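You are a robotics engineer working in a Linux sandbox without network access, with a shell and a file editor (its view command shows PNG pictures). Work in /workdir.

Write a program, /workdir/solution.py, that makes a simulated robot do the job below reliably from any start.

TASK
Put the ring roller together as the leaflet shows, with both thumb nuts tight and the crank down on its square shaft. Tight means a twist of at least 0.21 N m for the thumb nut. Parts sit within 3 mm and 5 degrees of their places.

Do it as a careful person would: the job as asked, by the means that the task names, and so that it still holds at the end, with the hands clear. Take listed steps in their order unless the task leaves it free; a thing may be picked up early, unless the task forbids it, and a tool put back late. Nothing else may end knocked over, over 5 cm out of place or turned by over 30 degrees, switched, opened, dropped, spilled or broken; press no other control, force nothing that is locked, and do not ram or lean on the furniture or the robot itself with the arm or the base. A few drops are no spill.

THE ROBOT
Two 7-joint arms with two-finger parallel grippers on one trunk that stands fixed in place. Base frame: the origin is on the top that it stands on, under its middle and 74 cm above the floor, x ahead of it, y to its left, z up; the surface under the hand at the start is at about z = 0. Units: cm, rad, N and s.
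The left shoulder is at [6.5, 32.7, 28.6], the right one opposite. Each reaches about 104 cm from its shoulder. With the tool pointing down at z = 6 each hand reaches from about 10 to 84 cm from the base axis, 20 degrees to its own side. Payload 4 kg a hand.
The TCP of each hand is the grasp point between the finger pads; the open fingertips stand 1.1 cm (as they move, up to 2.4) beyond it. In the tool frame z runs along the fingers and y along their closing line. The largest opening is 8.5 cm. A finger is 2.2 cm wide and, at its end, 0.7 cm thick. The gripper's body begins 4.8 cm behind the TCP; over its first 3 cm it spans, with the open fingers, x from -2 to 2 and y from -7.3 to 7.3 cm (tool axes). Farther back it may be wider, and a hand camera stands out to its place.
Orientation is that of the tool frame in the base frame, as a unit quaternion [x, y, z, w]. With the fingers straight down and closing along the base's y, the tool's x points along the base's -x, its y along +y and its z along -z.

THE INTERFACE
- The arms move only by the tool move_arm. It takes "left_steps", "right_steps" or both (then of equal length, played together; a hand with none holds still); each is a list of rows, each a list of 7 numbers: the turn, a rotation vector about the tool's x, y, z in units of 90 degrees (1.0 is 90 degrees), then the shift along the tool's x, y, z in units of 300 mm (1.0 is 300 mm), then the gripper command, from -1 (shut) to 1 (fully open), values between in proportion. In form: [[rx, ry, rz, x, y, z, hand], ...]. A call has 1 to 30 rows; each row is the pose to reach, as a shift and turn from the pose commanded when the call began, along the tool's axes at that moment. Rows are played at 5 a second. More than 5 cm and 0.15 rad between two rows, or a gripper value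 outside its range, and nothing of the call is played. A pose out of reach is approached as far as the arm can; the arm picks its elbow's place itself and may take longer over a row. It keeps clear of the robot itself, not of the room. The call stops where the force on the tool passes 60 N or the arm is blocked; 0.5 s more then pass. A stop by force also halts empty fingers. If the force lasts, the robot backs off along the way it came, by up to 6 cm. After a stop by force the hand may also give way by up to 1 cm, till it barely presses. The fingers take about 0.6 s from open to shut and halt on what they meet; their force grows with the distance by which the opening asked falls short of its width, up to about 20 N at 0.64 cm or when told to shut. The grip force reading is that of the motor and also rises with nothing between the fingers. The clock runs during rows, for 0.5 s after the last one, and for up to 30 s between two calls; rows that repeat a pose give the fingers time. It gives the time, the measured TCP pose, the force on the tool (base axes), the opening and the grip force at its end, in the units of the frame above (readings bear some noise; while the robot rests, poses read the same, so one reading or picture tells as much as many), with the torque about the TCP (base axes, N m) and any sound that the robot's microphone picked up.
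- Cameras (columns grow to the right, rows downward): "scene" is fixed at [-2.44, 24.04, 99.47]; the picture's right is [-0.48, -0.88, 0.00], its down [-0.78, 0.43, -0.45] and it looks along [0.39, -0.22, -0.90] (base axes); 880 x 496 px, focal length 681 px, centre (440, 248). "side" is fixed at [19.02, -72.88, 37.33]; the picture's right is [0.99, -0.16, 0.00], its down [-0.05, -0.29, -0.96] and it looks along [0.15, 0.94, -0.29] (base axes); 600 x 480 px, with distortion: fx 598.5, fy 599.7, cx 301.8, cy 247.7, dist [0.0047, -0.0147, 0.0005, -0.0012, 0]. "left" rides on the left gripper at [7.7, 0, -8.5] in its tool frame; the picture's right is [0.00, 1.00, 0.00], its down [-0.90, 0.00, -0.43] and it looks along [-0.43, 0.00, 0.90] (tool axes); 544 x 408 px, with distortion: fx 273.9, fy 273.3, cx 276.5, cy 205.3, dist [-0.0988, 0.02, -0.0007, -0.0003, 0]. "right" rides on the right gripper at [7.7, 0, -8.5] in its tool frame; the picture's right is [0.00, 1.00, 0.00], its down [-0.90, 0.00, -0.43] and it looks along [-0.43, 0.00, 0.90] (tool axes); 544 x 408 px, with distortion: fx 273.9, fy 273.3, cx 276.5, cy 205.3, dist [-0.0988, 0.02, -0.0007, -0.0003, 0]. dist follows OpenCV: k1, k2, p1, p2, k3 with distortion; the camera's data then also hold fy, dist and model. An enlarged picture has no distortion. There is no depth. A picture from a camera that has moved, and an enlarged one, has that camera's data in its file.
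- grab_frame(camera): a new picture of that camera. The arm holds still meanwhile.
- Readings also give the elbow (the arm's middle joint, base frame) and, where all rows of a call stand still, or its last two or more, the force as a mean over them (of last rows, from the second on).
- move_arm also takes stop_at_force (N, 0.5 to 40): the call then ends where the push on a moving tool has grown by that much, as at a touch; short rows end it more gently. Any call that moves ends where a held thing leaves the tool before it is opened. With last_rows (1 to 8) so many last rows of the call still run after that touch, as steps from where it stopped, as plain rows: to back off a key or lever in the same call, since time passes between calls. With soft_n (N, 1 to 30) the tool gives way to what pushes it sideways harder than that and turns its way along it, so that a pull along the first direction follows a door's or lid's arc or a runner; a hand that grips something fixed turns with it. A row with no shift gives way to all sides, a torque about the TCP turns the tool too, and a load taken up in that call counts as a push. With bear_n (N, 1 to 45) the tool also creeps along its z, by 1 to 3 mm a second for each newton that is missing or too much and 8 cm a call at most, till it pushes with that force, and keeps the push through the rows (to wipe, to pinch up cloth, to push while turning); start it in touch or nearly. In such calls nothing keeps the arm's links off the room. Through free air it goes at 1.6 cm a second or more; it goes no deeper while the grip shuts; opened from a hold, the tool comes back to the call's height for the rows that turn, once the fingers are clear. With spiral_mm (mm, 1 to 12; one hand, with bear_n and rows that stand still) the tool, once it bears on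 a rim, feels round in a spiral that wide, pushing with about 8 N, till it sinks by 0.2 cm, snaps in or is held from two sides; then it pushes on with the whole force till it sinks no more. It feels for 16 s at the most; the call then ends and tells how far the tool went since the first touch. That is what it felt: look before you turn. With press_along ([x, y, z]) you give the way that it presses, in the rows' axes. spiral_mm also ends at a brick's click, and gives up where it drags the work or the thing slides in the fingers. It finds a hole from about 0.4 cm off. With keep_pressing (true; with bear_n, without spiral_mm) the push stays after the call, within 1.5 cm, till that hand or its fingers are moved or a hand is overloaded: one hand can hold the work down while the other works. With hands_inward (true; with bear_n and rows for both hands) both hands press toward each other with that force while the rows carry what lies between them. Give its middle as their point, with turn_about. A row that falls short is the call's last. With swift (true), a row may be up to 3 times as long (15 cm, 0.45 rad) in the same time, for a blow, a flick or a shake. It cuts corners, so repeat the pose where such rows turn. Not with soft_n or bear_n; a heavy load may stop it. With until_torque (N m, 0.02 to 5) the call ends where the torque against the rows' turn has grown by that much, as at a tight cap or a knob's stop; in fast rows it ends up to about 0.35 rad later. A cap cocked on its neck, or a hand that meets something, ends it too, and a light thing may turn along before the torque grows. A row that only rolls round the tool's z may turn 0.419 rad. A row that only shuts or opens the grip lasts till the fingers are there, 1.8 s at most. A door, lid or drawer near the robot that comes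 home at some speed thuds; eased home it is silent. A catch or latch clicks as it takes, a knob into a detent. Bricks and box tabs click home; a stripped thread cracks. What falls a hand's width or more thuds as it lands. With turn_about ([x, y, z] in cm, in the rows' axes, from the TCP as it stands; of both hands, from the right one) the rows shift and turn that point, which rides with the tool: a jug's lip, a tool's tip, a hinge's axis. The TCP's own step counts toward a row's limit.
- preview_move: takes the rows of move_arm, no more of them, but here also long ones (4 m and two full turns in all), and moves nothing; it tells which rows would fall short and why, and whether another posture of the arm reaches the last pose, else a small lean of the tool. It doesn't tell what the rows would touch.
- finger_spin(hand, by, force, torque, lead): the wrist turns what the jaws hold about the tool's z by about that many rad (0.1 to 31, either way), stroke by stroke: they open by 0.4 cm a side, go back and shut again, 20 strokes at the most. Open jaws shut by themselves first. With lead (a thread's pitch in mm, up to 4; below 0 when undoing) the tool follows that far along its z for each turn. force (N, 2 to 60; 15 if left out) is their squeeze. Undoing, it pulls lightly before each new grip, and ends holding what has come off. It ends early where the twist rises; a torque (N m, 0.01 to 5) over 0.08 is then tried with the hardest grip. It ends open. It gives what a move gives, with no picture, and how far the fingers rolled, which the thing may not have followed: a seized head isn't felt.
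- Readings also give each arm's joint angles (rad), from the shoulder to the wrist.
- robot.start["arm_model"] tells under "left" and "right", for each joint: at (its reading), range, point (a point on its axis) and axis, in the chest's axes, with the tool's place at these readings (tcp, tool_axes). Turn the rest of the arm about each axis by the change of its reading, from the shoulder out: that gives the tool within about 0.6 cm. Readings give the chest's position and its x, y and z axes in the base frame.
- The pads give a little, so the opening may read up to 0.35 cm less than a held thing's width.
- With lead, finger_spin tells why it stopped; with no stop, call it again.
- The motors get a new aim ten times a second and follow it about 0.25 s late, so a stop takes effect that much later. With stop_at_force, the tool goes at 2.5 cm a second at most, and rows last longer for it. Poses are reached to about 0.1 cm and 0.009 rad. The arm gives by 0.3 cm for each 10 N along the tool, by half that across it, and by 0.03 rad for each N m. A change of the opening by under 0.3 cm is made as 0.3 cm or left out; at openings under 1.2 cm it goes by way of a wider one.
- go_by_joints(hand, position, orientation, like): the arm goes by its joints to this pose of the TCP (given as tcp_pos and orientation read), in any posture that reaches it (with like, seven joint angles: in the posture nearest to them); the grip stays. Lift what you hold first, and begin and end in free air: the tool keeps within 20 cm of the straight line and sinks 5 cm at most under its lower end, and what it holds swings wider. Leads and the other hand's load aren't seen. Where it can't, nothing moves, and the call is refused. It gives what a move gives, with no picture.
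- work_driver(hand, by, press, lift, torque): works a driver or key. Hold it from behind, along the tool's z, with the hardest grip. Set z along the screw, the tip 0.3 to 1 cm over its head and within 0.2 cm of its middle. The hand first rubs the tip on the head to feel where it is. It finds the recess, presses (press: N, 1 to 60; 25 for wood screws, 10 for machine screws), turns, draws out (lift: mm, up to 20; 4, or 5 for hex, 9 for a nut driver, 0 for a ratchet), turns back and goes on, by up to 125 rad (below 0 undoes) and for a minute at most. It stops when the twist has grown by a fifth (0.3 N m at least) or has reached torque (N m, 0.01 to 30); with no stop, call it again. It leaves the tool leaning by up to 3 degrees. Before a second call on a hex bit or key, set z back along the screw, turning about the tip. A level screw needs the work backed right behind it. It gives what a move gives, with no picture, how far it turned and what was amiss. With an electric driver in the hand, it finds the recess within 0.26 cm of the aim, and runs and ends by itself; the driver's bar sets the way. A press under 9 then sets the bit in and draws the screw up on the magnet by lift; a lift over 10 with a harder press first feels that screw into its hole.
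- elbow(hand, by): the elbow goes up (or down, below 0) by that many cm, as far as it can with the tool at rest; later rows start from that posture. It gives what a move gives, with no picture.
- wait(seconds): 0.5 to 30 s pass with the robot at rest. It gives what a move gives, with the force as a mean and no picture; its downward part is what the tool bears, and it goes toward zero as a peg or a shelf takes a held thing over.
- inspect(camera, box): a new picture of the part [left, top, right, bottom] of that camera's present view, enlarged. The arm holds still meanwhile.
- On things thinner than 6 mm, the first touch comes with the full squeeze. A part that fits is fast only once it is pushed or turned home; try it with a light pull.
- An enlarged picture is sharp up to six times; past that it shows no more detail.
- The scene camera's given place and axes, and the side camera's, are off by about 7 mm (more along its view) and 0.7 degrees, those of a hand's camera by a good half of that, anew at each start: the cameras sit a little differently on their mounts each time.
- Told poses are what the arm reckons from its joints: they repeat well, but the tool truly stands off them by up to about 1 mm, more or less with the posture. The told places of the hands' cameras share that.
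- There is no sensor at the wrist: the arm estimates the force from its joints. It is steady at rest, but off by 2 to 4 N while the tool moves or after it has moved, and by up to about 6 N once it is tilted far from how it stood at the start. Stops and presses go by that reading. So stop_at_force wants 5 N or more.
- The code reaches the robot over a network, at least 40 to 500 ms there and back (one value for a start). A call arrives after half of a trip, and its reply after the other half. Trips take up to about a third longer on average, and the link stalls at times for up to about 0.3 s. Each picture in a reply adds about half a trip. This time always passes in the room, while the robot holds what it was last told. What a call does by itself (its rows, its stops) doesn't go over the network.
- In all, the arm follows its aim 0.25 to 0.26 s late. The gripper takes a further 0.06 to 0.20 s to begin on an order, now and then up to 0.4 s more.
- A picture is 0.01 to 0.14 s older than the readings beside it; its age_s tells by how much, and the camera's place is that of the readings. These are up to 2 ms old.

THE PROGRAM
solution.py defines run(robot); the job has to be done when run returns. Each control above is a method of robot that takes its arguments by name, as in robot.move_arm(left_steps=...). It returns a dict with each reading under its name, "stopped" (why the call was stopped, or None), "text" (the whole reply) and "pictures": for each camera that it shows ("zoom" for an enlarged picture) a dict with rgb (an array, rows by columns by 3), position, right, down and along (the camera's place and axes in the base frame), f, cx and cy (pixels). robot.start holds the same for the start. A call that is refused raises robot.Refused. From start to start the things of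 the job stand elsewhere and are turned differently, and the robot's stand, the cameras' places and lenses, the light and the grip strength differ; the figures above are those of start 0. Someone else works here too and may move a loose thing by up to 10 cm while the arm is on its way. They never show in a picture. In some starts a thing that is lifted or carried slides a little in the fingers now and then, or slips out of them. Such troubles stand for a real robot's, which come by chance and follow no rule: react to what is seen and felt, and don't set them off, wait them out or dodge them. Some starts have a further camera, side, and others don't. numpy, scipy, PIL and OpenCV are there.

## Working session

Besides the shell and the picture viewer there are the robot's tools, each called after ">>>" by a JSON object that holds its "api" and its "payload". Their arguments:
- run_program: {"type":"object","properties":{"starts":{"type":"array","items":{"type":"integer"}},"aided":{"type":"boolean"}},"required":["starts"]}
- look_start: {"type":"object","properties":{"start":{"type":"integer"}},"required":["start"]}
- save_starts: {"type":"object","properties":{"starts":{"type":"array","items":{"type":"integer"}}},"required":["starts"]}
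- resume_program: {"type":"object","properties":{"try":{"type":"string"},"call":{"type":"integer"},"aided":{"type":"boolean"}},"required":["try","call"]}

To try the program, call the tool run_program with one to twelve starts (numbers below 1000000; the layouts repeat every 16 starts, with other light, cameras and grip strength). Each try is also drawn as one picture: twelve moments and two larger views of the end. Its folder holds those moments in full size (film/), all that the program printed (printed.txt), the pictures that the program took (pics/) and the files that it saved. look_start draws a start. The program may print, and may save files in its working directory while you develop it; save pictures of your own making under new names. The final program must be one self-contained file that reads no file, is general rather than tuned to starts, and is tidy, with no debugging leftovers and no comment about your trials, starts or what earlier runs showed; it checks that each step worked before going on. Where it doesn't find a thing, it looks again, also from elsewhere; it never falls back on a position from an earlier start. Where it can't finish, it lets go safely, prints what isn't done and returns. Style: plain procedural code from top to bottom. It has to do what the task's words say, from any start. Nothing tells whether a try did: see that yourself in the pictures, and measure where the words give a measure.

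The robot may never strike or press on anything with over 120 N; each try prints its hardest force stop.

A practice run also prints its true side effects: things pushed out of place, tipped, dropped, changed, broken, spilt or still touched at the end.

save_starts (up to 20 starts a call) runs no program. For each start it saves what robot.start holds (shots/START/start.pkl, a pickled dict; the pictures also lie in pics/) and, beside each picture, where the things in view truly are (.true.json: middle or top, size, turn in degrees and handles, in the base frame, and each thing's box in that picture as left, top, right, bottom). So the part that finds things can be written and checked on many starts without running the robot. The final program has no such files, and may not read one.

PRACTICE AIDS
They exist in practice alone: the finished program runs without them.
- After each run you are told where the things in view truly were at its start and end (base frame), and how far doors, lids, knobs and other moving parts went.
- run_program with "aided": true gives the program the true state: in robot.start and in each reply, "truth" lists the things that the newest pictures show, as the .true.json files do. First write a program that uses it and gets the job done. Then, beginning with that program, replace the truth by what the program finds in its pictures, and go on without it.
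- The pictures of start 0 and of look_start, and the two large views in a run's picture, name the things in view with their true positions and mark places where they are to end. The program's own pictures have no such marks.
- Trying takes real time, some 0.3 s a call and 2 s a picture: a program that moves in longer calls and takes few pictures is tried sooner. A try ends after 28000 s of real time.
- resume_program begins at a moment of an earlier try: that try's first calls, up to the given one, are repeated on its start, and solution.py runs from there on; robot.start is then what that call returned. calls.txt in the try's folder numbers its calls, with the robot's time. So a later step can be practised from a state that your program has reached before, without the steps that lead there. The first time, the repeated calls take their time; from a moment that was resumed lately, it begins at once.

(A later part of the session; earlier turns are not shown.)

```bash
cd /workdir && cat src/00_header.py src/10_frames.py src/20_shapes.py src/21_things.py src/22_robot.py
```

```text
"""Puts the ring roller together: bushes, grooved rollers, drive roller, bridge, thumb nuts and crank.

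Lengths are in cm, and a place is a 4 x 4 pose in the base frame. Every thing has a model made of convex
pieces, which is laid over the pictures to measure it and drawn into a height map to keep clear of it.
All that is known about the room and the robot is kept in one dict, called world.
"""
from functools import cache
from itertools import product

import cv2
import numpy as np
from numpy.linalg import inv, norm
from scipy.optimize import least_squares
from scipy.spatial import ConvexHull
from scipy.spatial.transform import Rotation

HANDS = ("left", "right")


# ---------------------------------------------------------------- poses

def pose(position=(0, 0, 0), rotation=np.eye(3)):
    matrix = np.eye(4)
    matrix[:3, :3], matrix[:3, 3] = rotation, position
    return matrix


def turn(axis, degrees):
    return twist(np.r_[np.eye(3)["xyz".index(axis)] * np.radians(degrees), 0, 0, 0])


def twist(vector):
    """The pose given by a rotation vector followed by a shift."""
    return pose(vector[3:], cv2.Rodrigues(np.array(vector[:3], float))[0])


def untwist(matrix):
    return np.r_[Rotation.from_matrix(matrix[:3, :3]).as_rotvec(), matrix[:3, 3]]


def raised(matrix, height):
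    return pose((0, 0, height)) @ matrix


def carried(matrix, points):
    return np.asarray(points) @ matrix[:3, :3].T + matrix[:3, 3]


def heading(matrix):
    return np.degrees(np.arctan2(matrix[1, 0], matrix[0, 0]))


def tilt(matrix):
    return np.degrees(np.arccos(np.clip(matrix[2, 2], -1, 1)))


def ramp(value, low, high):
    return np.clip((value - low) / (high - low), 0, 1)


def unit(vectors):
    return vectors / (norm(vectors, axis=-1, keepdims=True) + 1e-12)


# ---------------------------------------------------------------- shapes

PAINTS = ("green", "steel", "dark", "bronze", "yellow", "red", "wood", "hole")


def edge_marks(start, end, first_normal, second_normal, spacing):
    """Points along an edge: place, direction, the normals of both faces, and the length each stands for."""
    length = norm(end - start)
    count = max(1, round(length / spacing))
    return [np.r_[start + (end - start) * (k + 0.5) / count, (end - start) / length, first_normal, second_normal,
                  length / count] for k in range(count)]


def solid(paint, corners, spacing=0.3):
    """A convex piece of a thing."""
    hull = ConvexHull(corners)
    normals = hull.equations[:, :3]
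    marks = []
    for face, neighbours in enumerate(hull.neighbors):
        for corner, other in enumerate(neighbours):
            if other > face and normals[face] @ normals[other] < 0.9999:
                ends = hull.points[np.delete(hull.simplices[face], corner)]
                marks += edge_marks(*ends, normals[face], normals[other], spacing)
    middle = hull.points.mean(0)
    return dict(paint=paint, corners=hull.points[hull.vertices], marks=np.array(marks), middle=middle,
                radius=norm(hull.points - middle, axis=1).max(), planes=np.unique(hull.equations.round(5), axis=0))


def ring(radius, z, x=0.0, y=0.0, sides=32):
    """A level polygon whose mean radius is the given one; four sides give a square of that half width."""
    angles = (np.arange(sides) + 0.5) * 2 * np.pi / sides
    radius *= np.sqrt(2) if sides == 4 else 2 / (1 + np.cos(np.pi / sides))
    return np.c_[x + radius * np.cos(angles), y + radius * np.sin(angles), np.full(sides, z)]


def lathe(paint, profile, x=0.0, y=0.0, sides=32):
    return solid(paint, np.vstack([ring(radius, z, x, y, sides) for radius, z in profile]))


def block(paint, xs, ys, zs, spacing=0.3):
    return solid(paint, list(product(xs, ys, zs)), spacing)


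def model(solids, holes=(), blur=0.04):
    """A thing's shape: convex pieces, rims of holes as (corners, 1 if it opens upward else -1), and its edges' blur."""
    marks = [piece["marks"] for piece in solids]
    for corners, side in holes:
        facing = np.array([0.0, 0.0, side])
        marks.append(np.vstack([edge_marks(a, b, facing, facing, 0.2)
                                for a, b in zip(corners, np.roll(corners, 1, axis=0))]))
    paints = [PAINTS.index(piece["paint"]) for piece in solids] + [PAINTS.index("hole")] * len(holes)
    corners = np.vstack([piece["corners"] for piece in solids])
    middle = (corners.min(0) + corners.max(0)) / 2
    return dict(solids=solids, holes=holes, marks=np.vstack(marks), corners=corners, middle=middle, blur=blur,
                paints=np.repeat(paints, [len(m) for m in marks]), radius=norm(corners - middle, axis=1).max())


def touches(shape, points, margin):
    """Whether any of these points, given in the shape's frame, lies in it or within the margin of it."""
    return any(((points @ piece["planes"][:, :3].T + piece["planes"][:, 3]).max(1) < margin).any()
               for piece in shape["solids"])


def middle_of(thing):
    return carried(thing["place"], thing["shape"]["middle"])


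# ---------------------------------------------------------------- the things

PLATE_TOP = 2.0
POSTS = ((-3.0, 4.5), (-3.0, -4.5))
SHAFT = (3.4, 0.0)
BOLTS = tuple(product((-5.4, 5.4), (-9.4, 9.4)))
LEAFLET_LEAN = 0.49
ROUND_PARTS = ("bush", "roller", "drive", "nut")
PARTS = ROUND_PARTS + ("bridge", "crank")

SHAPES = dict(
    plate=model([block("green", (-7, 7), (-11, 11), (0, PLATE_TOP), 0.5)]
                + [lathe("steel", [(0.6, PLATE_TOP), (0.6, 6.35), (0.5, 6.5)], *at, 20) for at in POSTS]
                + [lathe("steel", [(0.5, 6.5), (0.5, 7.25), (0.4, 7.45)], *at, 20) for at in POSTS]
                + [lathe("steel", [(1.0, PLATE_TOP), (1.0, 2.15), (0.6, 2.55)], *at, 20) for at in BOLTS],
                [(ring(0.84, PLATE_TOP, *SHAFT), 1)]),
    bush=model([lathe("bronze", [(1.45, 0), (1.45, 0.3)]), lathe("bronze", [(1.0, 0.3), (1.0, 3.25), (0.88, 3.5)])],
               [(ring(0.64, 3.5), 1), (ring(0.64, 0), -1)]),
    roller=model([lathe("steel", [(2.4, 0), (2.5, 0.1), (2.5, 0.6), (2.25, 0.68)]),
                  lathe("steel", [(2.25, 0.68), (2.25, 2.32)]),
                  lathe("steel", [(2.4, 3), (2.5, 2.9), (2.5, 2.4), (2.25, 2.32)])],
                 [(ring(1.08, 3), 1), (ring(1.08, 0), -1)], 0.07),
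    drive=model([lathe("steel", [(0.65, 0), (0.8, 0.2), (0.8, 1.5)]), lathe("steel", [(1.2, 1.5), (1.2, 1.8)]),
                 lathe("steel", [(2.4, 1.8), (2.5, 1.9), (2.5, 4.7), (2.4, 4.8)]),
                 lathe("steel", [(0.8, 4.8), (0.8, 6.05)]),
                 lathe("steel", [(0.55, 6.05), (0.55, 8.55), (0.39, 8.9)], sides=4)], blur=0.07),
    bridge=model([block("yellow", (-1.5, 1.5), (-6.2, 6.2), (0, 1)), block("yellow", (1.45, 8.2), (-1.6, 1.6), (0, 1))],
                 [(ring(radius, z, x, y), 2 * z - 1) for z in (0, 1)
                  for radius, x, y in ((0.66, 0, 4.5), (0.66, 0, -4.5), (0.86, 6.4, 0))]),
    nut=model([lathe("bronze", [(0.9, 0), (0.9, 0.4)]),
               lathe("bronze", [(1.44, 0.4), (1.5, 0.46), (1.5, 1.44), (1.44, 1.5)])],
              [(ring(0.53, 1.5), 1), (ring(0.53, 0), -1)]),
    crank=model([lathe("red", [(1.4, 0), (1.4, 3.2)]), block("red", (1, 11), (-0.87, 0.87), (2.42, 3.18)),
                 lathe("dark", [(0.57, 3.18), (1.12, 5.1), (1.15, 7.4), (0.86, 7.8)], 10.05)],
                [(ring(0.585, 3.2, sides=4), 1), (ring(0.585, 0, sides=4), -1)]),
    crank_rest=model([block("wood", (-7.5, 7.5), (-2.6, 2.6), (0, 1.2)), block("wood", (4.3, 6.7), (-2, 2), (1.2, 3.6)),
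                      lathe("wood", [(0.38, 1.2), (0.38, 2.8)], -4.55, sides=12)]),
    roller_rest=model([block("wood", (-3.6, 3.6), (-3.6, 3.6), (0, 2.2))], [(ring(0.85, 2.2), 1)]),
    leaflet=model([solid("steel", [(x, y, z) for y in (-21.5, 21.5)
                                   for x, z in ((front, 0), (front, 1.9 * front), (front + 2, 1.9 * front + 3.8), (19.3, 0))], 9)
                   for front in range(0, 14, 2)]))


def resting(name, rotation):
    """The pose of a thing that lies on the table, turned like that, with its middle over the origin."""
    shape = SHAPES[name]
    middle = carried(rotation, shape["middle"])
    return pose((-middle[0], -middle[1], -carried(rotation, shape["corners"])[:, 2].min())) @ rotation


def describe(name, paint, count, stances, spins=(0,)):
    """Stances are (rotation, degrees of heading after which it looks alike); spins are look-alike turns about z."""
    return dict(name=name, shape=SHAPES[name], paint=paint, count=count, spins=spins,
                stances=[(resting(name, rotation), period) for rotation, period in stances])


KINDS = {kind["name"]: kind for kind in (
    describe("plate", "green", 1, [(pose(), 180)], (0, 180)),
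    describe("crank", "red", 1, [(turn("y", 14), 360), (pose(), 360), (turn("x", 91), 360), (turn("x", -91), 360),
                                 (turn("y", 153), 360)]),
    describe("bridge", "yellow", 1, [(pose(), 360)]),
    describe("crank_rest", "wood", 1, [(pose(), 180)], (0, 180)),
    describe("roller_rest", "wood", 1, [(pose(), 90)]),
    describe("bush", "bronze", 2, [(pose(), 1), (turn("y", 98.7), 360), (turn("y", 180), 1)]),
    describe("nut", "bronze", 2, [(pose(), 1), (turn("y", 90), 360), (turn("y", 180), 1)]),
    describe("drive", "steel", 1, [(pose(), 1), (turn("y", 90), 360), (turn("y", 46), 360)], (0, 22, 45, 67)),
    describe("roller", "steel", 2, [(pose(), 1), (turn("y", 90), 180)]))}


# ---------------------------------------------------------------- the robot's own shape

UPPER_ARM, FOREARM, WRIST = 42.08, 31.44, 30.95
OPEN = 8.5
COLUMN = 5.0


def fingertip(width):
    """How far the fingertips stand beyond the TCP at this opening."""
    return np.sqrt(5.7 ** 2 - (width / 2 - 0.6) ** 2) - 3.28


def finger_boxes(width):
    half, tip = width / 2, fingertip(width)
    one = [((-1.1, 1.1), (half, half + 0.7), (tip - 3.7, tip)),
           ((-0.8, 0.8), (half, half + 1.25), (tip - 3.7, tip - 0.6)),
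           ((-1.35, 1.35), (half + 0.3, half + 3.0), (tip - 5.5, tip - 3.7))]
    return one + [(xs, (-ys[1], -ys[0]), zs) for xs, ys, zs in one]


def body_boxes(width):
    span = 5.9 + 0.16 * width
    return [((-2, 2), (-4, 4), (-7.8, -4.7)), ((-2, 2), (-span, span), (-9.5, fingertip(width) - 7)),
            ((-5.4, 3.8), (-3.8, 3.8), (-13, -7.8)), ((3.8, 9.8), (-1.6, 1.6), (-12, -8.1)),
            ((-4.6, 7.8), (-4.6, 4.6), (-17, -13)), ((-4.6, 4.6), (-4.6, 4.6), (-35, -17))]


def box_points(boxes, spacing):
    """Points on the faces of these boxes."""
    clouds = []
    for box in boxes:
        grid = np.array(list(product(*(np.linspace(low, high, int((high - low) / spacing) + 2) for low, high in box))))
        clouds.append(grid[((grid == grid.min(0)) | (grid == grid.max(0))).any(1)])
    return np.vstack(clouds)


@cache
def hand_points(width):
    return np.vstack([box_points(finger_boxes(width), 0.6), box_points(body_boxes(width), 1.2)])


def tool_place(world, hand):
    reading = world["reading"]
    return pose(reading[hand + "_tcp_pos"], Rotation.from_quat(reading[hand + "_orientation"]).as_matrix())


def opening(world, hand):
    return world["reading"][hand + "_gripper_width"]


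def robot_balls(world, camera):
    """Balls (x, y, z, radius) that fill the robot, but for the hand that carries this camera."""
    limbs = [((0, 0, 0), (0, 0, 20), 4.5), ((2.5, 0, 5), (-10, 0, 5), 4.0)]
    for hand in HANDS:
        shoulder, tool = world["shoulder"][hand], tool_place(world, hand)
        elbow, wrist = world["reading"][hand + "_elbow"], carried(tool, (0, 0, -WRIST))
        limbs += [(shoulder * (1, 1, 0.1), shoulder, 5.0), (shoulder, elbow, 6.0)]
        if hand != camera:
            limbs += [(elbow, wrist, 6.0), (wrist, carried(tool, (0, 0, -2)), 6.0),
                      (carried(tool, (4, 0, -15)), carried(tool, (8, 0, -10)), 4.5)]
    return np.vstack([np.c_[np.linspace(start, end, 12), np.full(12, radius)] for start, end, radius in limbs])
```

```bash
cd /workdir && cat src/30_views.py src/40_fit.py
```

```text
# ---------------------------------------------------------------- pictures

def camera_place(picture):
    axes = Rotation.from_matrix(np.c_[picture["right"], picture["down"], picture["along"]]).as_matrix()
    return pose(picture["position"], axes)


def lens_of(picture):
    return dict(f=picture["f"], centre=np.array([picture["cx"], picture["cy"]]), size=picture["rgb"].shape[1::-1])


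def project(view, points):
    local = (points - view["place"][:3, 3]) @ view["place"][:3, :3]
    return view["centre"] + view["f"] * local[..., :2] / np.maximum(local[..., 2:], 0.5)


def depth(view, points):
    return (points - view["place"][:3, 3]) @ view["place"][:3, 2]


def on_level(view, pixel, height):
    """The point at this height that the pixel shows."""
    eye, ray = view["place"][:3, 3], view["place"][:3, :3] @ np.r_[(pixel - view["centre"]) / view["f"], 1]
    return eye + ray * (height - eye[2]) / min(ray[2], -0.05)


def pick_pixels(image, pixels, outside=0):
    columns, rows = np.floor(pixels).astype(int).T
    inside = (columns >= 0) & (columns < image.shape[1]) & (rows >= 0) & (rows < image.shape[0])
    return np.where(inside, image[rows * inside, columns * inside], outside).T


def fill_hull(image, pixels, value):
    hull = cv2.convexHull((np.clip(pixels - 0.5, -20000, 20000) * 16).astype(np.int32))
    cv2.fillConvexPoly(image, hull, value, cv2.LINE_8, 4)


def grown(image, radius):
    size = 2 * round(radius) + 1
    return cv2.dilate(image, cv2.getStructuringElement(cv2.MORPH_ELLIPSE, (size, size)))


def painted(view, shape, place):
    """The thing drawn as this view would show it: one more than the number of the paint, or 0 beside it."""
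    labels = np.zeros(view["size"][::-1], np.uint8)
    eye = carried(inv(place), view["place"][:3, 3])
    for piece in sorted(shape["solids"], key=lambda piece: norm(piece["middle"] - eye) + 3 * piece["radius"])[::-1]:
        corners = carried(place, piece["corners"])
        if depth(view, corners).max() > 1:
            fill_hull(labels, project(view, corners), PAINTS.index(piece["paint"]) + 1)
    for corners, side in shape["holes"]:
        if side * (eye[2] - corners[0, 2]) > 0:
            fill_hull(labels, project(view, carried(place, corners)), len(PAINTS))
    return labels


def paint_maps(colour):
    """How well each pixel matches each paint, from its colour against that of the table."""
    redder, greener, lighter = np.moveaxis(colour, 2, 0)
    warmer = 0.45 * redder + 0.89 * greener
    green = ramp(0.4 * np.minimum(greener, 0) - redder, 0.08, 0.24)
    red = ramp(redder - 0.6 * np.maximum(greener, 0), 0.2, 0.5)
    rich, gold = ramp(greener, 0.28, 0.5), ramp(greener - 4 * redder, -0.15, 0.15)
    grey, black = ramp(-warmer, 0.04, 0.11), ramp(-lighter, 0.9, 1.3) * ramp(warmer, 0.08, -0.02)
    return dict(green=green, red=red, yellow=rich * gold * (1 - green), bronze=rich * (1 - gold) * (1 - red),
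                wood=ramp(warmer, 0.07, 0.15) * ramp(redder, 0.04, 0.1) * (1 - rich) * (1 - red),
                steel=np.maximum(grey, black) * (1 - green),
                dark=np.maximum(grey * ramp(-lighter, -0.1, 0.4), black) * (1 - green))


def make_view(world, camera, picture):
    """A picture with its camera's true place, its paints, and masks of what the robot hides in it."""
    rgb = cv2.GaussianBlur(picture["rgb"].astype(np.float32), (0, 0), 0.8)
    told = camera_place(picture)
    view = dict(lens_of(picture), told=told, place=told @ world["mount_error"][camera], fingers=[],
                blind=np.zeros(rgb.shape[:2], np.uint8), tones=np.dstack([-2 * np.diff(rgb, axis=2), rgb.mean(2)]))
    for *middle, radius in robot_balls(world, camera):
        if depth(view, np.array(middle)) > radius:
            ball = middle + radius * np.vstack([ring(1, 0, sides=8)[:, order] for order in ([0, 1, 2], [2, 0, 1], [1, 2, 0])])
            fill_hull(view["blind"], project(view, ball), 1)
    view["covered"] = view["blind"].copy()
    if camera in HANDS:
        width = opening(world, camera)
        fingers = model([block("dark", *box, 9) for box in finger_boxes(width) + body_boxes(width)[:2]])
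        view["fingers"] = [dict(shape=fingers, place=tool_place(world, camera))]
        view["covered"] |= grown(painted(view, fingers, tool_place(world, camera)), view["f"] / 50).astype(bool)
    logs = np.log(rgb + 4)
    colour = np.dstack([-np.diff(logs, axis=2), logs.mean(2)])
    if camera not in world["table_colour"]:
        table = project(view, np.array(list(product(range(12, 50), range(-55, 56), [0]))))
        columns, rows = table[pick_pixels(view["covered"], table, 1) == 0].astype(int).T
        world["table_colour"][camera] = np.median(colour[rows, columns] if len(rows) > 200 else np.vstack(colour), axis=0)
    view["paints"] = paint_maps(colour - world["table_colour"][camera])
    return view


def look(world, camera, target=None, radius=None):
    """A new view from this camera: all it sees, or an enlarged one of the ball round the target."""
    carrier = tool_place(world, camera) if camera in HANDS else pose()
    lens = dict(world["lens"][camera], place=carrier @ world["mount"][camera] @ world["mount_error"][camera])
    size = np.array(lens["size"])
    low, high = np.zeros(2), size
    if target is not None:
        share = np.clip(2 * radius * lens["f"] / max(depth(lens, target), 1) / size[1], 0.17, 1)
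        low = np.clip(project(lens, target) - share * size / 2, 0, (1 - share) * size)
        high = low + share * size
    reply = world["robot"].inspect(camera=camera, box=[int(value) for value in (*low, *high)])
    return make_view(world, camera, reply["pictures"]["zoom"])


# ---------------------------------------------------------------- laying a model over a picture

FINE = (("edge", 0.25), ("edge", 0.17), ("edge", 0.11), ("edge", 0.07), ("edge", 0.04))
BY_PAINT = (("paint", 1.2), ("paint", 0.9), ("paint", 0.6), ("paint", 0.4), ("edge", 0.17))
BY_EDGES = (("shift", 1.1), ("shift", 0.5), ("edge", 0.17))
FROM_AFAR = (("paint", 2.5), ("paint", 2.0)) + BY_PAINT
ON_LEVEL = (0.006, 0.006, 0.3, 2, 2, 0.03)
ANY_WAY = (0.3, 0.3, 0.3, 2, 2, 1.5)


def hidden(shape, points, eye):
    """Which points the shape hides from the eye, all in the shape's frame."""
    result = np.zeros(len(points), bool)
    rays = eye - points
    for piece in shape["solids"]:
        near = norm(np.cross(piece["middle"] - points, rays), axis=1) < piece["radius"] * norm(rays, axis=1)
        normals, offsets = piece["planes"][:, :3].T, piece["planes"][:, 3]
        slopes = rays[near] @ normals
        crossings = -(points[near] @ normals + offsets + 0.015) / np.where(np.abs(slopes) < 1e-9, 1e-9, slopes)
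        result[near] |= np.where(slopes < 0, crossings, 0).max(1) < np.where(slopes >= 0, crossings, 1).min(1)
    return result


def visible_marks(view, shape, place, others):
    """The points on a thing's edges that this view would show, and their share of those on its near side."""
    eye = carried(inv(place), view["place"][:3, 3])
    marks = shape["marks"]
    sight = unit(eye - marks[:, :3])
    first, second = (sight * marks[:, 6:9]).sum(1), (sight * marks[:, 9:12]).sum(1)
    outline = (first > 0) != (second > 0)
    hole = shape["paints"] == PAINTS.index("hole")
    crease = (np.minimum(first, second) > 0.1) & (((marks[:, 6:9] * marks[:, 9:12]).sum(1) < 0.87) | hole)
    chosen = np.flatnonzero(outline | crease)
    chosen = chosen[~hidden(shape, marks[chosen, :3], eye)]
    whole = marks[chosen, 12].sum()
    points = carried(place, marks[chosen, :3])
    shown = (pick_pixels(view["blind"], project(view, points), 1) == 0) & (depth(view, points) > 1)
    for other in view["fingers"] + others:
        back = inv(other["place"])
        shown[shown] = ~hidden(other["shape"], carried(back, points[shown]), carried(back, view["place"][:3, 3]))
    chosen, points = chosen[shown], points[shown]
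    pixels = project(view, points)
    along = project(view, points + 0.01 * marks[chosen, 3:6] @ place[:3, :3].T) - pixels
    outward = project(view, points + 0.01 * (marks[chosen, 6:9] + marks[chosen, 9:12]) @ place[:3, :3].T) - pixels
    normals = unit(along[:, ::-1] * (1, -1))
    normals *= np.where((normals * outward).sum(1, keepdims=True) < 0, -1, 1)
    scale = view["f"] / max(depth(view, carried(place, shape["middle"])), 1)
    lengths = marks[chosen, 12] * norm(along, axis=1) * 100 / scale
    return dict(points=points, pixels=pixels, normals=normals, scale=scale, paints=shape["paints"][chosen],
                lengths=lengths, weights=lengths * (0.3 + 0.7 * outline + 1.7 * hole)[chosen], outline=outline[chosen],
                share=marks[chosen, 12].sum() / max(whole, 1e-6))


def across(image, marks, steps, aside=0.0):
    """The image's values along each mark's normal."""
    normals = marks["normals"]
    pixels = (marks["pixels"] + aside * normals[:, ::-1] * (1, -1))[:, None] + steps[:, None] * normals[:, None]
    return cv2.remap(image, (pixels - 0.5).astype(np.float32), None, cv2.INTER_LINEAR, borderMode=cv2.BORDER_REPLICATE)


def edges_across(view, marks, reach):
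    """For each pixel along each mark's normal: how clear an edge lies there, and its exact offset."""
    steps = np.arange(-int(reach) - 2, int(reach) + 3)
    tones = np.mean([across(view["tones"], marks, steps, aside) for aside in (-1.5, 0, 1.5)], axis=0)
    slope = norm(np.gradient(tones, axis=1), axis=2) / (tones[..., 2].mean(1, keepdims=True) + 20)
    before, at, after = slope[:, :-2], slope[:, 1:-1], slope[:, 2:]
    between = np.clip(0.5 * (before - after) / (before - 2 * at + after - 1e-9), -0.5, 0.5)
    return ((at >= before) & (at > after)) * at ** 2 / (at ** 2 + 0.03 ** 2), steps[1:-1] + between


def edge_offsets(view, marks, reach):
    """How many pixels beside each mark the picture has its edge, and how clear that edge is."""
    clear, offsets = edges_across(view, marks, 2.5 * reach)
    best = np.arange(len(clear)), (clear * np.exp(-0.5 * (offsets / reach) ** 2)).argmax(1)
    return offsets[best], clear[best]


def shift_offsets(view, marks, reach):
    """The offsets that come of shifting all the marks together to where most of them lie on edges."""
    clear = cv2.GaussianBlur(edges_across(view, marks, 1.5 * reach)[0], (2 * int(reach / 4) + 3, 1), reach / 14 + 0.5)
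    offsets = marks["normals"] @ np.transpose(list(product(np.linspace(-reach, reach, 25), repeat=2)))
    votes = np.take_along_axis(clear, np.round(offsets).astype(int) + clear.shape[1] // 2, axis=1)
    return offsets[:, (marks["weights"] @ votes).argmax()], 3 * np.ones(len(clear))


def paint_offsets(view, marks, reach, labels, unknown):
    """How many pixels of its paint the picture has too many at each mark of the outline."""
    steps = np.linspace(-reach, reach, 21)
    drawn = across(labels.astype(np.float32), marks, steps)
    known = (across(unknown, marks, steps) == 0) & (drawn % 1 == 0)
    offsets = np.zeros(len(drawn))
    for paint in set(marks["paints"][marks["outline"]]):
        seen = across(view["paints"][PAINTS[paint]], marks, steps)
        excess = (seen - (drawn == paint + 1)) * known * np.isin(drawn, (0, paint + 1))
        offsets[marks["paints"] == paint] = excess.sum(1)[marks["paints"] == paint] * reach / 10
    return offsets, (marks["outline"] & (drawn[:, 13] != marks["paints"] + 1)) * known.mean(1)


def in_line(view, shape, place, others):
    """Those of the others that may overlap the thing in this view."""
    def cone(shape, place):
        ray = carried(place, shape["middle"]) - view["place"][:3, 3]
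        return unit(ray), np.arcsin(min((shape["radius"] + 1) / norm(ray), 1))

    ray, half = cone(shape, place)
    cones = [cone(other["shape"], other["place"]) for other in others]
    return [other for other, (its_ray, its_half) in zip(others, cones) if ray @ its_ray > np.cos(half + its_half)]


def unknown_pixels(view, others, shape):
    """Where the robot or another thing could hide this shape or pass for it; the plate's green cannot."""
    unknown = view["covered"].copy()
    for other in others:
        labels = painted(view, other["shape"], other["place"])
        unknown |= labels > (other["shape"] is SHAPES["plate"] and shape is not SHAPES["plate"])
    return unknown


def fit(view, shape, place, spread, stages, others=(), axes=np.eye(3)):
    """The place near the given one at which the model matches the view best.

    The spread says how far it may turn about, and shift along, each of the axes.
    """
    start, others = place, in_line(view, shape, place, others)
    to_axes = np.kron(np.eye(2), axes.T) / np.array(spread)[:, None]
    stiffness = to_axes.T @ to_axes
    unknown = unknown_pixels(view, others, shape) if stages[0][0] == "paint" else None
    for cue, reach in stages:
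        marks = visible_marks(view, shape, place, others)
        if len(marks["points"]) < 10:
            break
        reach = max(max(reach, shape["blur"]) * marks["scale"], 1.2)
        if cue == "paint":
            offsets, weights = paint_offsets(view, marks, reach, painted(view, shape, place), unknown)
        else:
            offsets, weights = (edge_offsets if cue == "edge" else shift_offsets)(view, marks, reach)
        middle = carried(place, shape["middle"])
        shifts = np.stack([((project(view, marks["points"] + 0.01 * axis) - marks["pixels"]) * marks["normals"]).sum(1)
                           for axis in np.eye(3)], axis=1) * 100
        slopes = np.c_[np.cross(marks["points"] - middle, shifts), shifts]
        gone = np.r_[untwist(place @ inv(start))[:3], middle - carried(start, shape["middle"])]
        step = np.zeros(6)
        for _ in range(4):
            trust = 2 * weights * marks["lengths"] / (reach ** 2 + 3 * (offsets - slopes @ step) ** 2)
            step = np.linalg.solve(slopes.T @ (trust[:, None] * slopes) + stiffness,
                                   slopes.T @ (trust * offsets) - stiffness @ gone)
        place = pose(middle) @ twist(step) @ pose(-middle) @ place
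    return place


def paint_match(view, shape, place, others):
    """How much more of the thing's main paint there is inside its outline than just outside."""
    labels = painted(view, shape, place)
    left, top, width, height = cv2.boundingRect(labels)
    if not width:
        return 0.0
    area = np.s_[max(top - 9, 0):top + height + 9, max(left - 9, 0):left + width + 9]
    labels, known = labels[area], unknown_pixels(view, others, shape)[area] == 0
    main = np.bincount(labels.ravel(), minlength=len(PAINTS) + 1)[1:-1].argmax()
    paint = view["paints"][PAINTS[main]][area]
    margin = min(0.5 * view["f"] / max(depth(view, place[:3, 3]), 1), 9)
    inside, beside = (labels == main + 1) & known, (grown(labels, margin) > 0) & (labels == 0) & known
    return max(paint[inside].sum() / (inside.sum() + 1) - paint[beside].sum() / (beside.sum() + 1), 0)


def edge_match(view, shape, place, others):
    """How well the model's edges lie on the picture's (0 to 1), and how much of the thing is in sight."""
    marks = visible_marks(view, shape, place, others)
    if len(marks["points"]) < 10:
        return 0.0, 0.0
    reach = max(shape["blur"] * marks["scale"], 0.8)
    offsets, clear = edge_offsets(view, marks, reach)
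    return np.average(np.sqrt(clear) * np.exp(-0.5 * (offsets / reach) ** 2), weights=marks["weights"]), marks["share"]


def sighting(view, name, place, others):
    """What is kept about a thing: where it is, how well that matches the view, and how closely it was seen."""
    shape = SHAPES[name]
    others = in_line(view, shape, place, others)
    edges, share = edge_match(view, shape, place, others)
    return dict(kind=name, shape=shape, place=place, share=share, seated=False,
                quality=edges * (0.25 + 0.75 * paint_match(view, shape, place, others)) ** 0.3,
                scale=view["f"] / max(depth(view, place[:3, 3]), 1))


def measure(view, name, place, spread, others, ways=(BY_PAINT, BY_EDGES)):
    """The best sighting of the thing near this place, over its look-alike turns and these ways of fitting."""
    shape, spins = SHAPES[name], KINDS[name]["spins"]
    others = in_line(view, shape, place, others)
    sightings = []
    for stages in ways:
        near = fit(view, shape, place, spread, stages, others)
        near = max((near @ turn("z", spin) for spin in spins), key=lambda spun: edge_match(view, shape, spun, others)[0])
        sightings.append(sighting(view, name, fit(view, shape, near, spread, FINE[1:], others), others))
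        if sightings[-1]["quality"] > 0.75:
            break
    return best_of(sightings)


def best_of(sightings):
    return max(sightings, key=lambda seen: seen["quality"])
```

```bash
cd /workdir && cat src/50_find.py src/60_motion.py
```

```text
# ---------------------------------------------------------------- finding things

FOUND = 0.5
SMALL_PAINTS = ("red", "yellow", "wood", "bronze", "steel")


def window(view, low, size, shrink):
    """The camera that shows this part of the view, shrunk."""
    return dict(place=view["place"], f=view["f"] * shrink, centre=(view["centre"] - low) * shrink,
                size=tuple(np.maximum(np.round(size * shrink), 1).astype(int).tolist()))


def guesses(view, kind, stances, box, unknown, level):
    """The likeliest place of such a thing at a patch of its paint, with a score, for each way it may lie."""
    shape = kind["shape"]
    middle = on_level(view, box[:2] + box[2:] / 2, level + 1.5)
    scale = view["f"] / depth(view, middle)
    reach = int(1.25 * shape["radius"] * scale + 0.7 * scale)
    shrink = min(1, 22 / reach + 1.2 / scale)
    low = box[:2] - reach
    area = window(view, low, box[2:] + 2 * reach, shrink)
    warp = np.c_[np.eye(2) * shrink, (0.5 - low) * shrink - 0.5]
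    doubt = cv2.warpAffine(unknown.astype(np.float32), warp, area["size"], borderValue=1)
    paints = {piece["paint"] for piece in shape["solids"]}
    seen = {paint: cv2.warpAffine(view["paints"][paint], warp, area["size"]) * (1 - doubt) for paint in paints}
    found = []
    for stance, period in stances:
        for degrees in np.arange(0, period, 10 if shape["radius"] > 5 else 20):
            place = pose((*middle[:2], level)) @ turn("z", degrees) @ stance
            centre = carried(place, shape["middle"])
            labels = painted(window(view, project(view, centre) - reach, np.full(2, 2 * reach), shrink), shape, place)
            beside = ((grown(labels, max(0.6 * scale * shrink, 1)) > 0) & (labels == 0)).astype(np.float32)
            score = -0.8 * cv2.matchTemplate(seen[kind["paint"]], beside, cv2.TM_CCORR) / (beside.sum() + 1)
            for paint in sorted(paints):
                inside = (labels == PAINTS.index(paint) + 1).astype(np.float32)
                score += (cv2.matchTemplate(seen[paint] + 0.4 * doubt, inside, cv2.TM_CCORR)
                          / (np.count_nonzero(labels % len(PAINTS)) + 1))
            _, best, _, corner = cv2.minMaxLoc(score)
            there = on_level(view, low + reach + np.array(corner) / shrink, centre[2])
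            found.append((best, pose(there - centre) @ place))
    return found


def grounded(view, name, place, reach):
    """The place, moved along the line of sight onto the table if the thing is no more than this far above it."""
    gap = carried(place, SHAPES[name]["corners"])[:, 2].min()
    sight = carried(place, SHAPES[name]["middle"]) - view["place"][:3, 3]
    return pose(sight * gap / max(-sight[2], 1)) @ place if gap < reach else place


def settle(view, name, place, others):
    """A sighting of such a thing near this place: lying as guessed or, if that fits better, any other way."""
    if name == "plate":
        return measure(view, name, place, (0.015, 0.015, 0.3, 2, 2, 1), others)
    if tilt(place) < 8:
        place = pose(place[:3, 3]) @ turn("z", heading(place))
    level = measure(view, name, grounded(view, name, place, 0.8), ON_LEVEL, others)
    if name != "crank" and (name not in PARTS or not 0.2 < level["quality"] < 0.7):
        return level
    askew = measure(view, name, place, ANY_WAY, others)["place"]
    askew = sighting(view, name, grounded(view, name, askew, 0), others)
    return askew if askew["quality"] > level["quality"] + 0.07 * (name != "crank") else level


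def patches(view, paint, others):
    """Boxes (left, top, width, height) round the patches of this paint on the bench that no thing explains."""
    shape = min((kind["shape"] for kind in KINDS.values() if kind["paint"] == paint), key=lambda shape: shape["radius"])
    free = grown(unknown_pixels(view, others, shape), view["f"] / 200) == 0
    found = []
    for least in (0.95, 0.5):
        mask = cv2.morphologyEx(np.uint8(free & (view["paints"][paint] > least)), cv2.MORPH_OPEN, np.ones((3, 3), np.uint8))
        for stats in cv2.connectedComponentsWithStats(mask)[2][1:]:
            centre = stats[:2] + stats[2:4] / 2
            point = on_level(view, centre, 1.5)
            area = stats[4] * (depth(view, point) / view["f"]) ** 2 / shape["radius"] ** 2
            new = all(norm(box[:2] + box[2:] / 2 - centre) > 0.25 * box[2:].max() for _, box in found)
            if new and 0.2 < area < 7 and -10 < point[0] < 70 and abs(point[1]) < 80:
                found.append((area * least, stats[:4]))
    return [box for _, box in sorted(found, key=lambda patch: -patch[0])]


def explain(view, paint, box, others):
    """The best sighting of a thing of this paint at a patch, trying the usual stances before the others."""
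    kinds = [kind for kind in KINDS.values() if kind["paint"] == paint]
    unknown = unknown_pixels(view, others, kinds[0]["shape"])
    point = on_level(view, box[:2] + box[2:] / 2, 3)
    level = PLATE_TOP * any(other["kind"] == "plate" and (np.abs(carried(inv(other["place"]), point)[:2]) < (7, 11)).all()
                            for other in others)
    best = dict(quality=0, share=0)
    for usual in (True, False):
        found = []
        for kind in kinds:
            split = 4 if kind["name"] == "crank" else 1
            stances = kind["stances"][:split] if usual else kind["stances"][split:]
            found += [(score, kind["name"], place) for score, place in guesses(view, kind, stances, box, unknown, level)]
        tried = []
        for score, name, place in sorted(found, key=lambda guess: -guess[0]):
            least = max(0.1 if usual else 0.3, max(guess[0] for guess in found) - 0.3)
            if score < least or len(tried) == 4 or best["quality"] > 0.8:
                break
            if all(name != other or norm(untwist(inv(earlier) @ place)[:3]) > 0.6 for other, earlier in tried):
                tried.append((name, place))
                best = best_of([best, settle(view, name, place, others)])
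        if best["quality"] > 0.66:
            break
    return best


def printed_on(other, seen):
    """Whether what was seen is only a picture on the leaflet."""
    return other["kind"] == "leaflet" and touches(other["shape"], carried(inv(other["place"]), [middle_of(seen)]), 1)


def search(view, paints, known):
    """Sightings of things at the patches of these paints that no known thing explains."""
    found = []
    for paint in paints:
        tried = []
        while len(tried) < 6:
            boxes = [box for box in patches(view, paint, known + found)
                     if all(np.abs(box - earlier).max() > 4 for earlier in tried)]
            if not boxes:
                break
            tried.append(boxes[0])
            seen = explain(view, paint, boxes[0], known + found)
            clear = seen["share"] > 0.4 and seen["quality"] > FOUND + 0.25 * (1 - seen["share"])
            if clear and not any(printed_on(other, seen) for other in known):
                found.append(seen)
    return found


def find_leaflet(views):
    """The leaflet, by its three rows of three green pictures on pale paper, or None."""
    green = [(y + dy, up + du) for y, up in product((-13.3, 0, 13.3), (3.3, 11.6, 21.7))
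             for dy, du in ((-3, 0), (3, 0.3), (-1.5, -1), (1, -0.7))]
    paper = list(product((-20, -6.7, 6.7, 20), (3, 8, 12, 17, 22))) + list(product((-13.3, 0, 13.3), (0.4, 18, 26)))
    points = np.array([(up * np.sin(LEAFLET_LEAN), y, up * np.cos(LEAFLET_LEAN) + 0.3) for y, up in green + paper])
    maps = []
    for view in views:
        lean = cv2.GaussianBlur(view["paints"]["green"], (0, 0), view["f"] / 150)
        pale = view["paints"]["steel"] * (1 - view["paints"]["dark"])
        maps.append([(image * (view["covered"] == 0)).astype(np.float32) for image in (lean - 0.2, 0.5 * pale - lean)])
    best, spans = np.array([25.0, 0, 0]), np.array([60.0, 70, 180])
    for steps in ((2.5, 2.5, 10), (0.7, 0.7, 2.5), (0.25, 0.25, 0.8)):
        xs, ys, angles = (np.arange(-span, span + step / 2, step) + at for at, span, step in zip(best, spans, steps))
        shifts = np.array(list(product(xs, ys, [0])))
        scores = np.zeros((len(angles), len(shifts)))
        for (row, degrees), (view, images) in product(enumerate(angles), zip(views, maps)):
            pixels = project(view, shifts[:, None] + carried(turn("z", degrees), points))
            scores[row] += pick_pixels(images[0], pixels[:, :len(green)]).sum(1)
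            scores[row] += pick_pixels(images[1], pixels[:, len(green):]).sum(1)
        row, column = np.unravel_index(scores.argmax(), scores.shape)
        best, spans = np.r_[shifts[column, :2], angles[row]], 1.5 * np.array(steps)
    return dict(kind="leaflet", shape=SHAPES["leaflet"], place=pose((*best[:2], 0)) @ turn("z", best[2]), seated=True,
                quality=scores.max())


# ---------------------------------------------------------------- moving the arms

DOWN = turn("y", 180)
MAP_CORNER, MAP_CELL, MAP_SIZE = np.array([-40.0, -110.0]), 0.2, (700, 1100)


def joints(world, hand, places):
    """The joint angles that reach these tool places with the elbow up, the third joint at zero left out."""
    places = np.reshape(places, (-1, 4, 4))
    wrist = places[:, :3, 3] - WRIST * places[:, :3, 2] - world["shoulder"][hand]
    span = norm(wrist, axis=1)
    swing = np.arctan2(wrist[:, 1], wrist[:, 0])
    elbow = np.arccos(np.clip((span ** 2 - UPPER_ARM ** 2 - FOREARM ** 2) / (2 * UPPER_ARM * FOREARM), -1, 1))
    lean = np.arccos(wrist[:, 2] / span) - np.arctan2(FOREARM * np.sin(elbow), UPPER_ARM + FOREARM * np.cos(elbow))
    rest = Rotation.from_euler("ZY", np.c_[swing, lean + elbow]).inv().as_matrix() @ places[:, :3, :3] * (-1, -1, 1)
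    side = np.where(rest[:, 0, 2] >= 0, 1, -1)
    return np.c_[swing, lean, elbow, np.arctan2(side * rest[:, 1, 2], side * rest[:, 0, 2]),
                 side * np.arccos(np.clip(rest[:, 2, 2], -1, 1)), np.arctan2(side * rest[:, 2, 1], -side * rest[:, 2, 0])]


def tool_axes(angles):
    forearm = Rotation.from_euler("ZY", np.c_[angles[:, 0], angles[:, 1] + angles[:, 2]])
    return (forearm * Rotation.from_euler("ZYZ", angles[:, 3:] + (0, 0, np.pi))).as_matrix()


def strain(world, hand, places):
    """A cost that grows as the arm nears its joints' limits at these tool places, and is infinite at them."""
    swing, _, elbow, twisted, bend, roll = np.abs(joints(world, hand, places)).T
    nearness = np.c_[ramp(swing, 1.6, 2.4), ramp(elbow, 2.2, 2.48), ramp(-elbow, -0.8, -0.3), ramp(bend, 1.6, 1.98),
                     ramp(roll, 1.7, 2.8)]
    return np.where(nearness.max(1) < 1, 2 * (nearness ** 2).sum(1) + 0.4 * twisted, np.inf)


def feet(world):
    """Where the two arms and the mast stand on the table."""
    return [shoulder[:2] for shoulder in world["shoulder"].values()] + [np.zeros(2)]


def height_map(things, margins, columns=()):
    """Maps of how high the things, the wall and the robot's columns stand, each widened by one of the margins."""
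    pieces = [carried(thing["place"], piece["corners"]) for thing in things for piece in thing["shape"]["solids"]]
    pieces += [ring(COLUMN, 45, *at) for at in columns]
    for thing in things:
        if thing["kind"] == "leaflet":
            square = pose(carried(thing["place"], (25, 0, 0))) @ turn("z", 90 * round(heading(thing["place"]) / 90))
            pieces.append(carried(square, list(product((0, 40), (-150, 150), [50]))))
    heights = np.zeros(MAP_SIZE[::-1], np.float32)
    for corners in sorted(pieces, key=lambda corners: corners[:, 2].max()):
        fill_hull(heights, (corners[:, :2] - MAP_CORNER) / MAP_CELL, corners[:, 2].max())
    return [grown(heights, margin / MAP_CELL) for margin in margins]


def sunk(heights, place, points):
    """How far the deepest of these points lies under the height map when carried to this place."""
    points = carried(place, points)
    return (pick_pixels(heights, (points[:, :2] - MAP_CORNER) / MAP_CELL) - points[:, 2]).max()


def rows_between(start, path, step):
    """The path as evenly spaced places that are near enough together to be rows."""
    places = [start] + list(path)
    legs = [untwist(inv(a) @ b) for a, b in zip(places, places[1:])]
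    times = np.cumsum([0] + [max(norm(leg[:3]) / 0.135, norm(leg[3:]) / step, 1e-6) for leg in legs])
    rows = []
    for time in np.linspace(0, times[-1], int(np.ceil(times[-1])) + 1)[1:]:
        k = min(np.searchsorted(times, time, "right"), len(legs)) - 1
        rows.append(places[k] @ twist(legs[k] * (time - times[k]) / (times[k + 1] - times[k])))
    return rows


def steps(world, hand, places):
    back = inv(tool_place(world, hand))
    return [[*(untwist(back @ place) / np.repeat([np.pi / 2, 30], 3)).tolist(), world["grip"][hand]] for place in places]


def set_grip(world, hand, width):
    world["grip"][hand] = float(np.clip(2 * width / OPEN - 1, -1, 1))


def move(world, hand, path, step=4.5, **options):
    """Takes the tool along the path; False if it was stopped, fell short or lost what it held."""
    rows = rows_between(tool_place(world, hand), path, step)
    while rows:
        now, rows = rows[:22], rows[22:]
        world["reading"] = world["robot"].move_arm(**{hand + "_steps": steps(world, hand, now)}, **options)
        error = untwist(inv(now[-1]) @ tool_place(world, hand))
        if world["reading"]["stopped"] or norm(error[:3]) > 0.06 or norm(error[3:]) > 0.8:
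            return False
    return True


def grip(world, hand, width):
    set_grip(world, hand, width)
    move(world, hand, [tool_place(world, hand)])


def eased(needs, slope):
    """The least values along a path that meet the needs and change no faster than the slope."""
    apart = np.abs(np.subtract.outer(np.arange(len(needs)), np.arange(len(needs))))
    return np.maximum((needs - slope * np.maximum(apart - 2, 0)).max(1), 0)


def route(world, hand, start, goal, points):
    """A path of tool places that winds the wrist the short way and takes these tool points clear of everything."""
    angles = joints(world, hand, [start, goal])
    wrists = np.array([carried(place, (0, 0, -WRIST)) for place in (start, goal)]) - world["shoulder"][hand]
    count = int(max(norm(wrists[1] - wrists[0]), norm(goal[:3, 3] - start[:3, 3]), 12 * np.abs(np.diff(angles, axis=0)).max()) / 1.5) + 2
    line = np.linspace(*wrists, count)
    line[:, :2] *= np.maximum(min(32, *norm(wrists[:, :2], axis=1)) / norm(line[:, :2], axis=1, keepdims=True), 1)
    path = [pose(wrist + world["shoulder"][hand], axes) @ pose((0, 0, WRIST))
            for wrist, axes in zip(line, tool_axes(np.linspace(*angles, count)))]
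    for foot in feet(world):
        away = unit(np.array([carried(place, (0, 0, -8))[:2] for place in path]) - foot)
        gaps = [(carried(place, points)[:, :2] - foot) @ np.c_[way, way[::-1] * (1, -1)] for place, way in zip(path, away)]
        needs = np.array([(COLUMN + 3 - gap[np.abs(gap[:, 1]) < COLUMN + 1, 0]).max(initial=0) for gap in gaps])
        needs = np.minimum(needs, 1.5 * np.minimum(np.arange(count), np.arange(count)[::-1]))
        path = [pose((*(way * push), 0)) @ place for place, way, push in zip(path, away, eased(needs, 1))]
    path = [start] + path + [goal]
    heights, = height_map(world["things"], [1.0])
    needs = np.array([min(sunk(np.maximum(heights, 1.5), place, points) + 2.5, 35) for place in path])
    return [raised(place, lift) for place, lift in zip(path, eased(needs, 1.5))] + [goal]


def tool_points(world, hand):
    held = world["held"]
    if held and held["hand"] == hand:
        return np.vstack([hand_points(held["width"]), carried(inv(held["grasp"]), held["shape"]["marks"][:, :3])])
    return np.vstack([hand_points(OPEN), box_points(finger_boxes(3.0), 1.0) + (0, 0, 1)])


def travel(world, hand, goal):
    """Takes the tool over the things to a place in free air, the other arm having made way."""
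    park(world, HANDS[hand == "left"])
    world["parked"][hand] = False
    return fly(world, hand, goal)


def fly(world, hand, goal):
    return move(world, hand, route(world, hand, tool_place(world, hand), goal, tool_points(world, hand)))


def parking_place(world, hand):
    side = np.sign(world["shoulder"][hand][1])
    return pose((world["shoulder"][hand] + (14, 31 * side, 4))) @ turn("z", 180 + 65 * side) @ DOWN


def park(world, hand):
    if not world["parked"][hand]:
        world["parked"][hand] = fly(world, hand, parking_place(world, hand))


def park_both(world):
    for hand in HANDS:
        park(world, hand)
```

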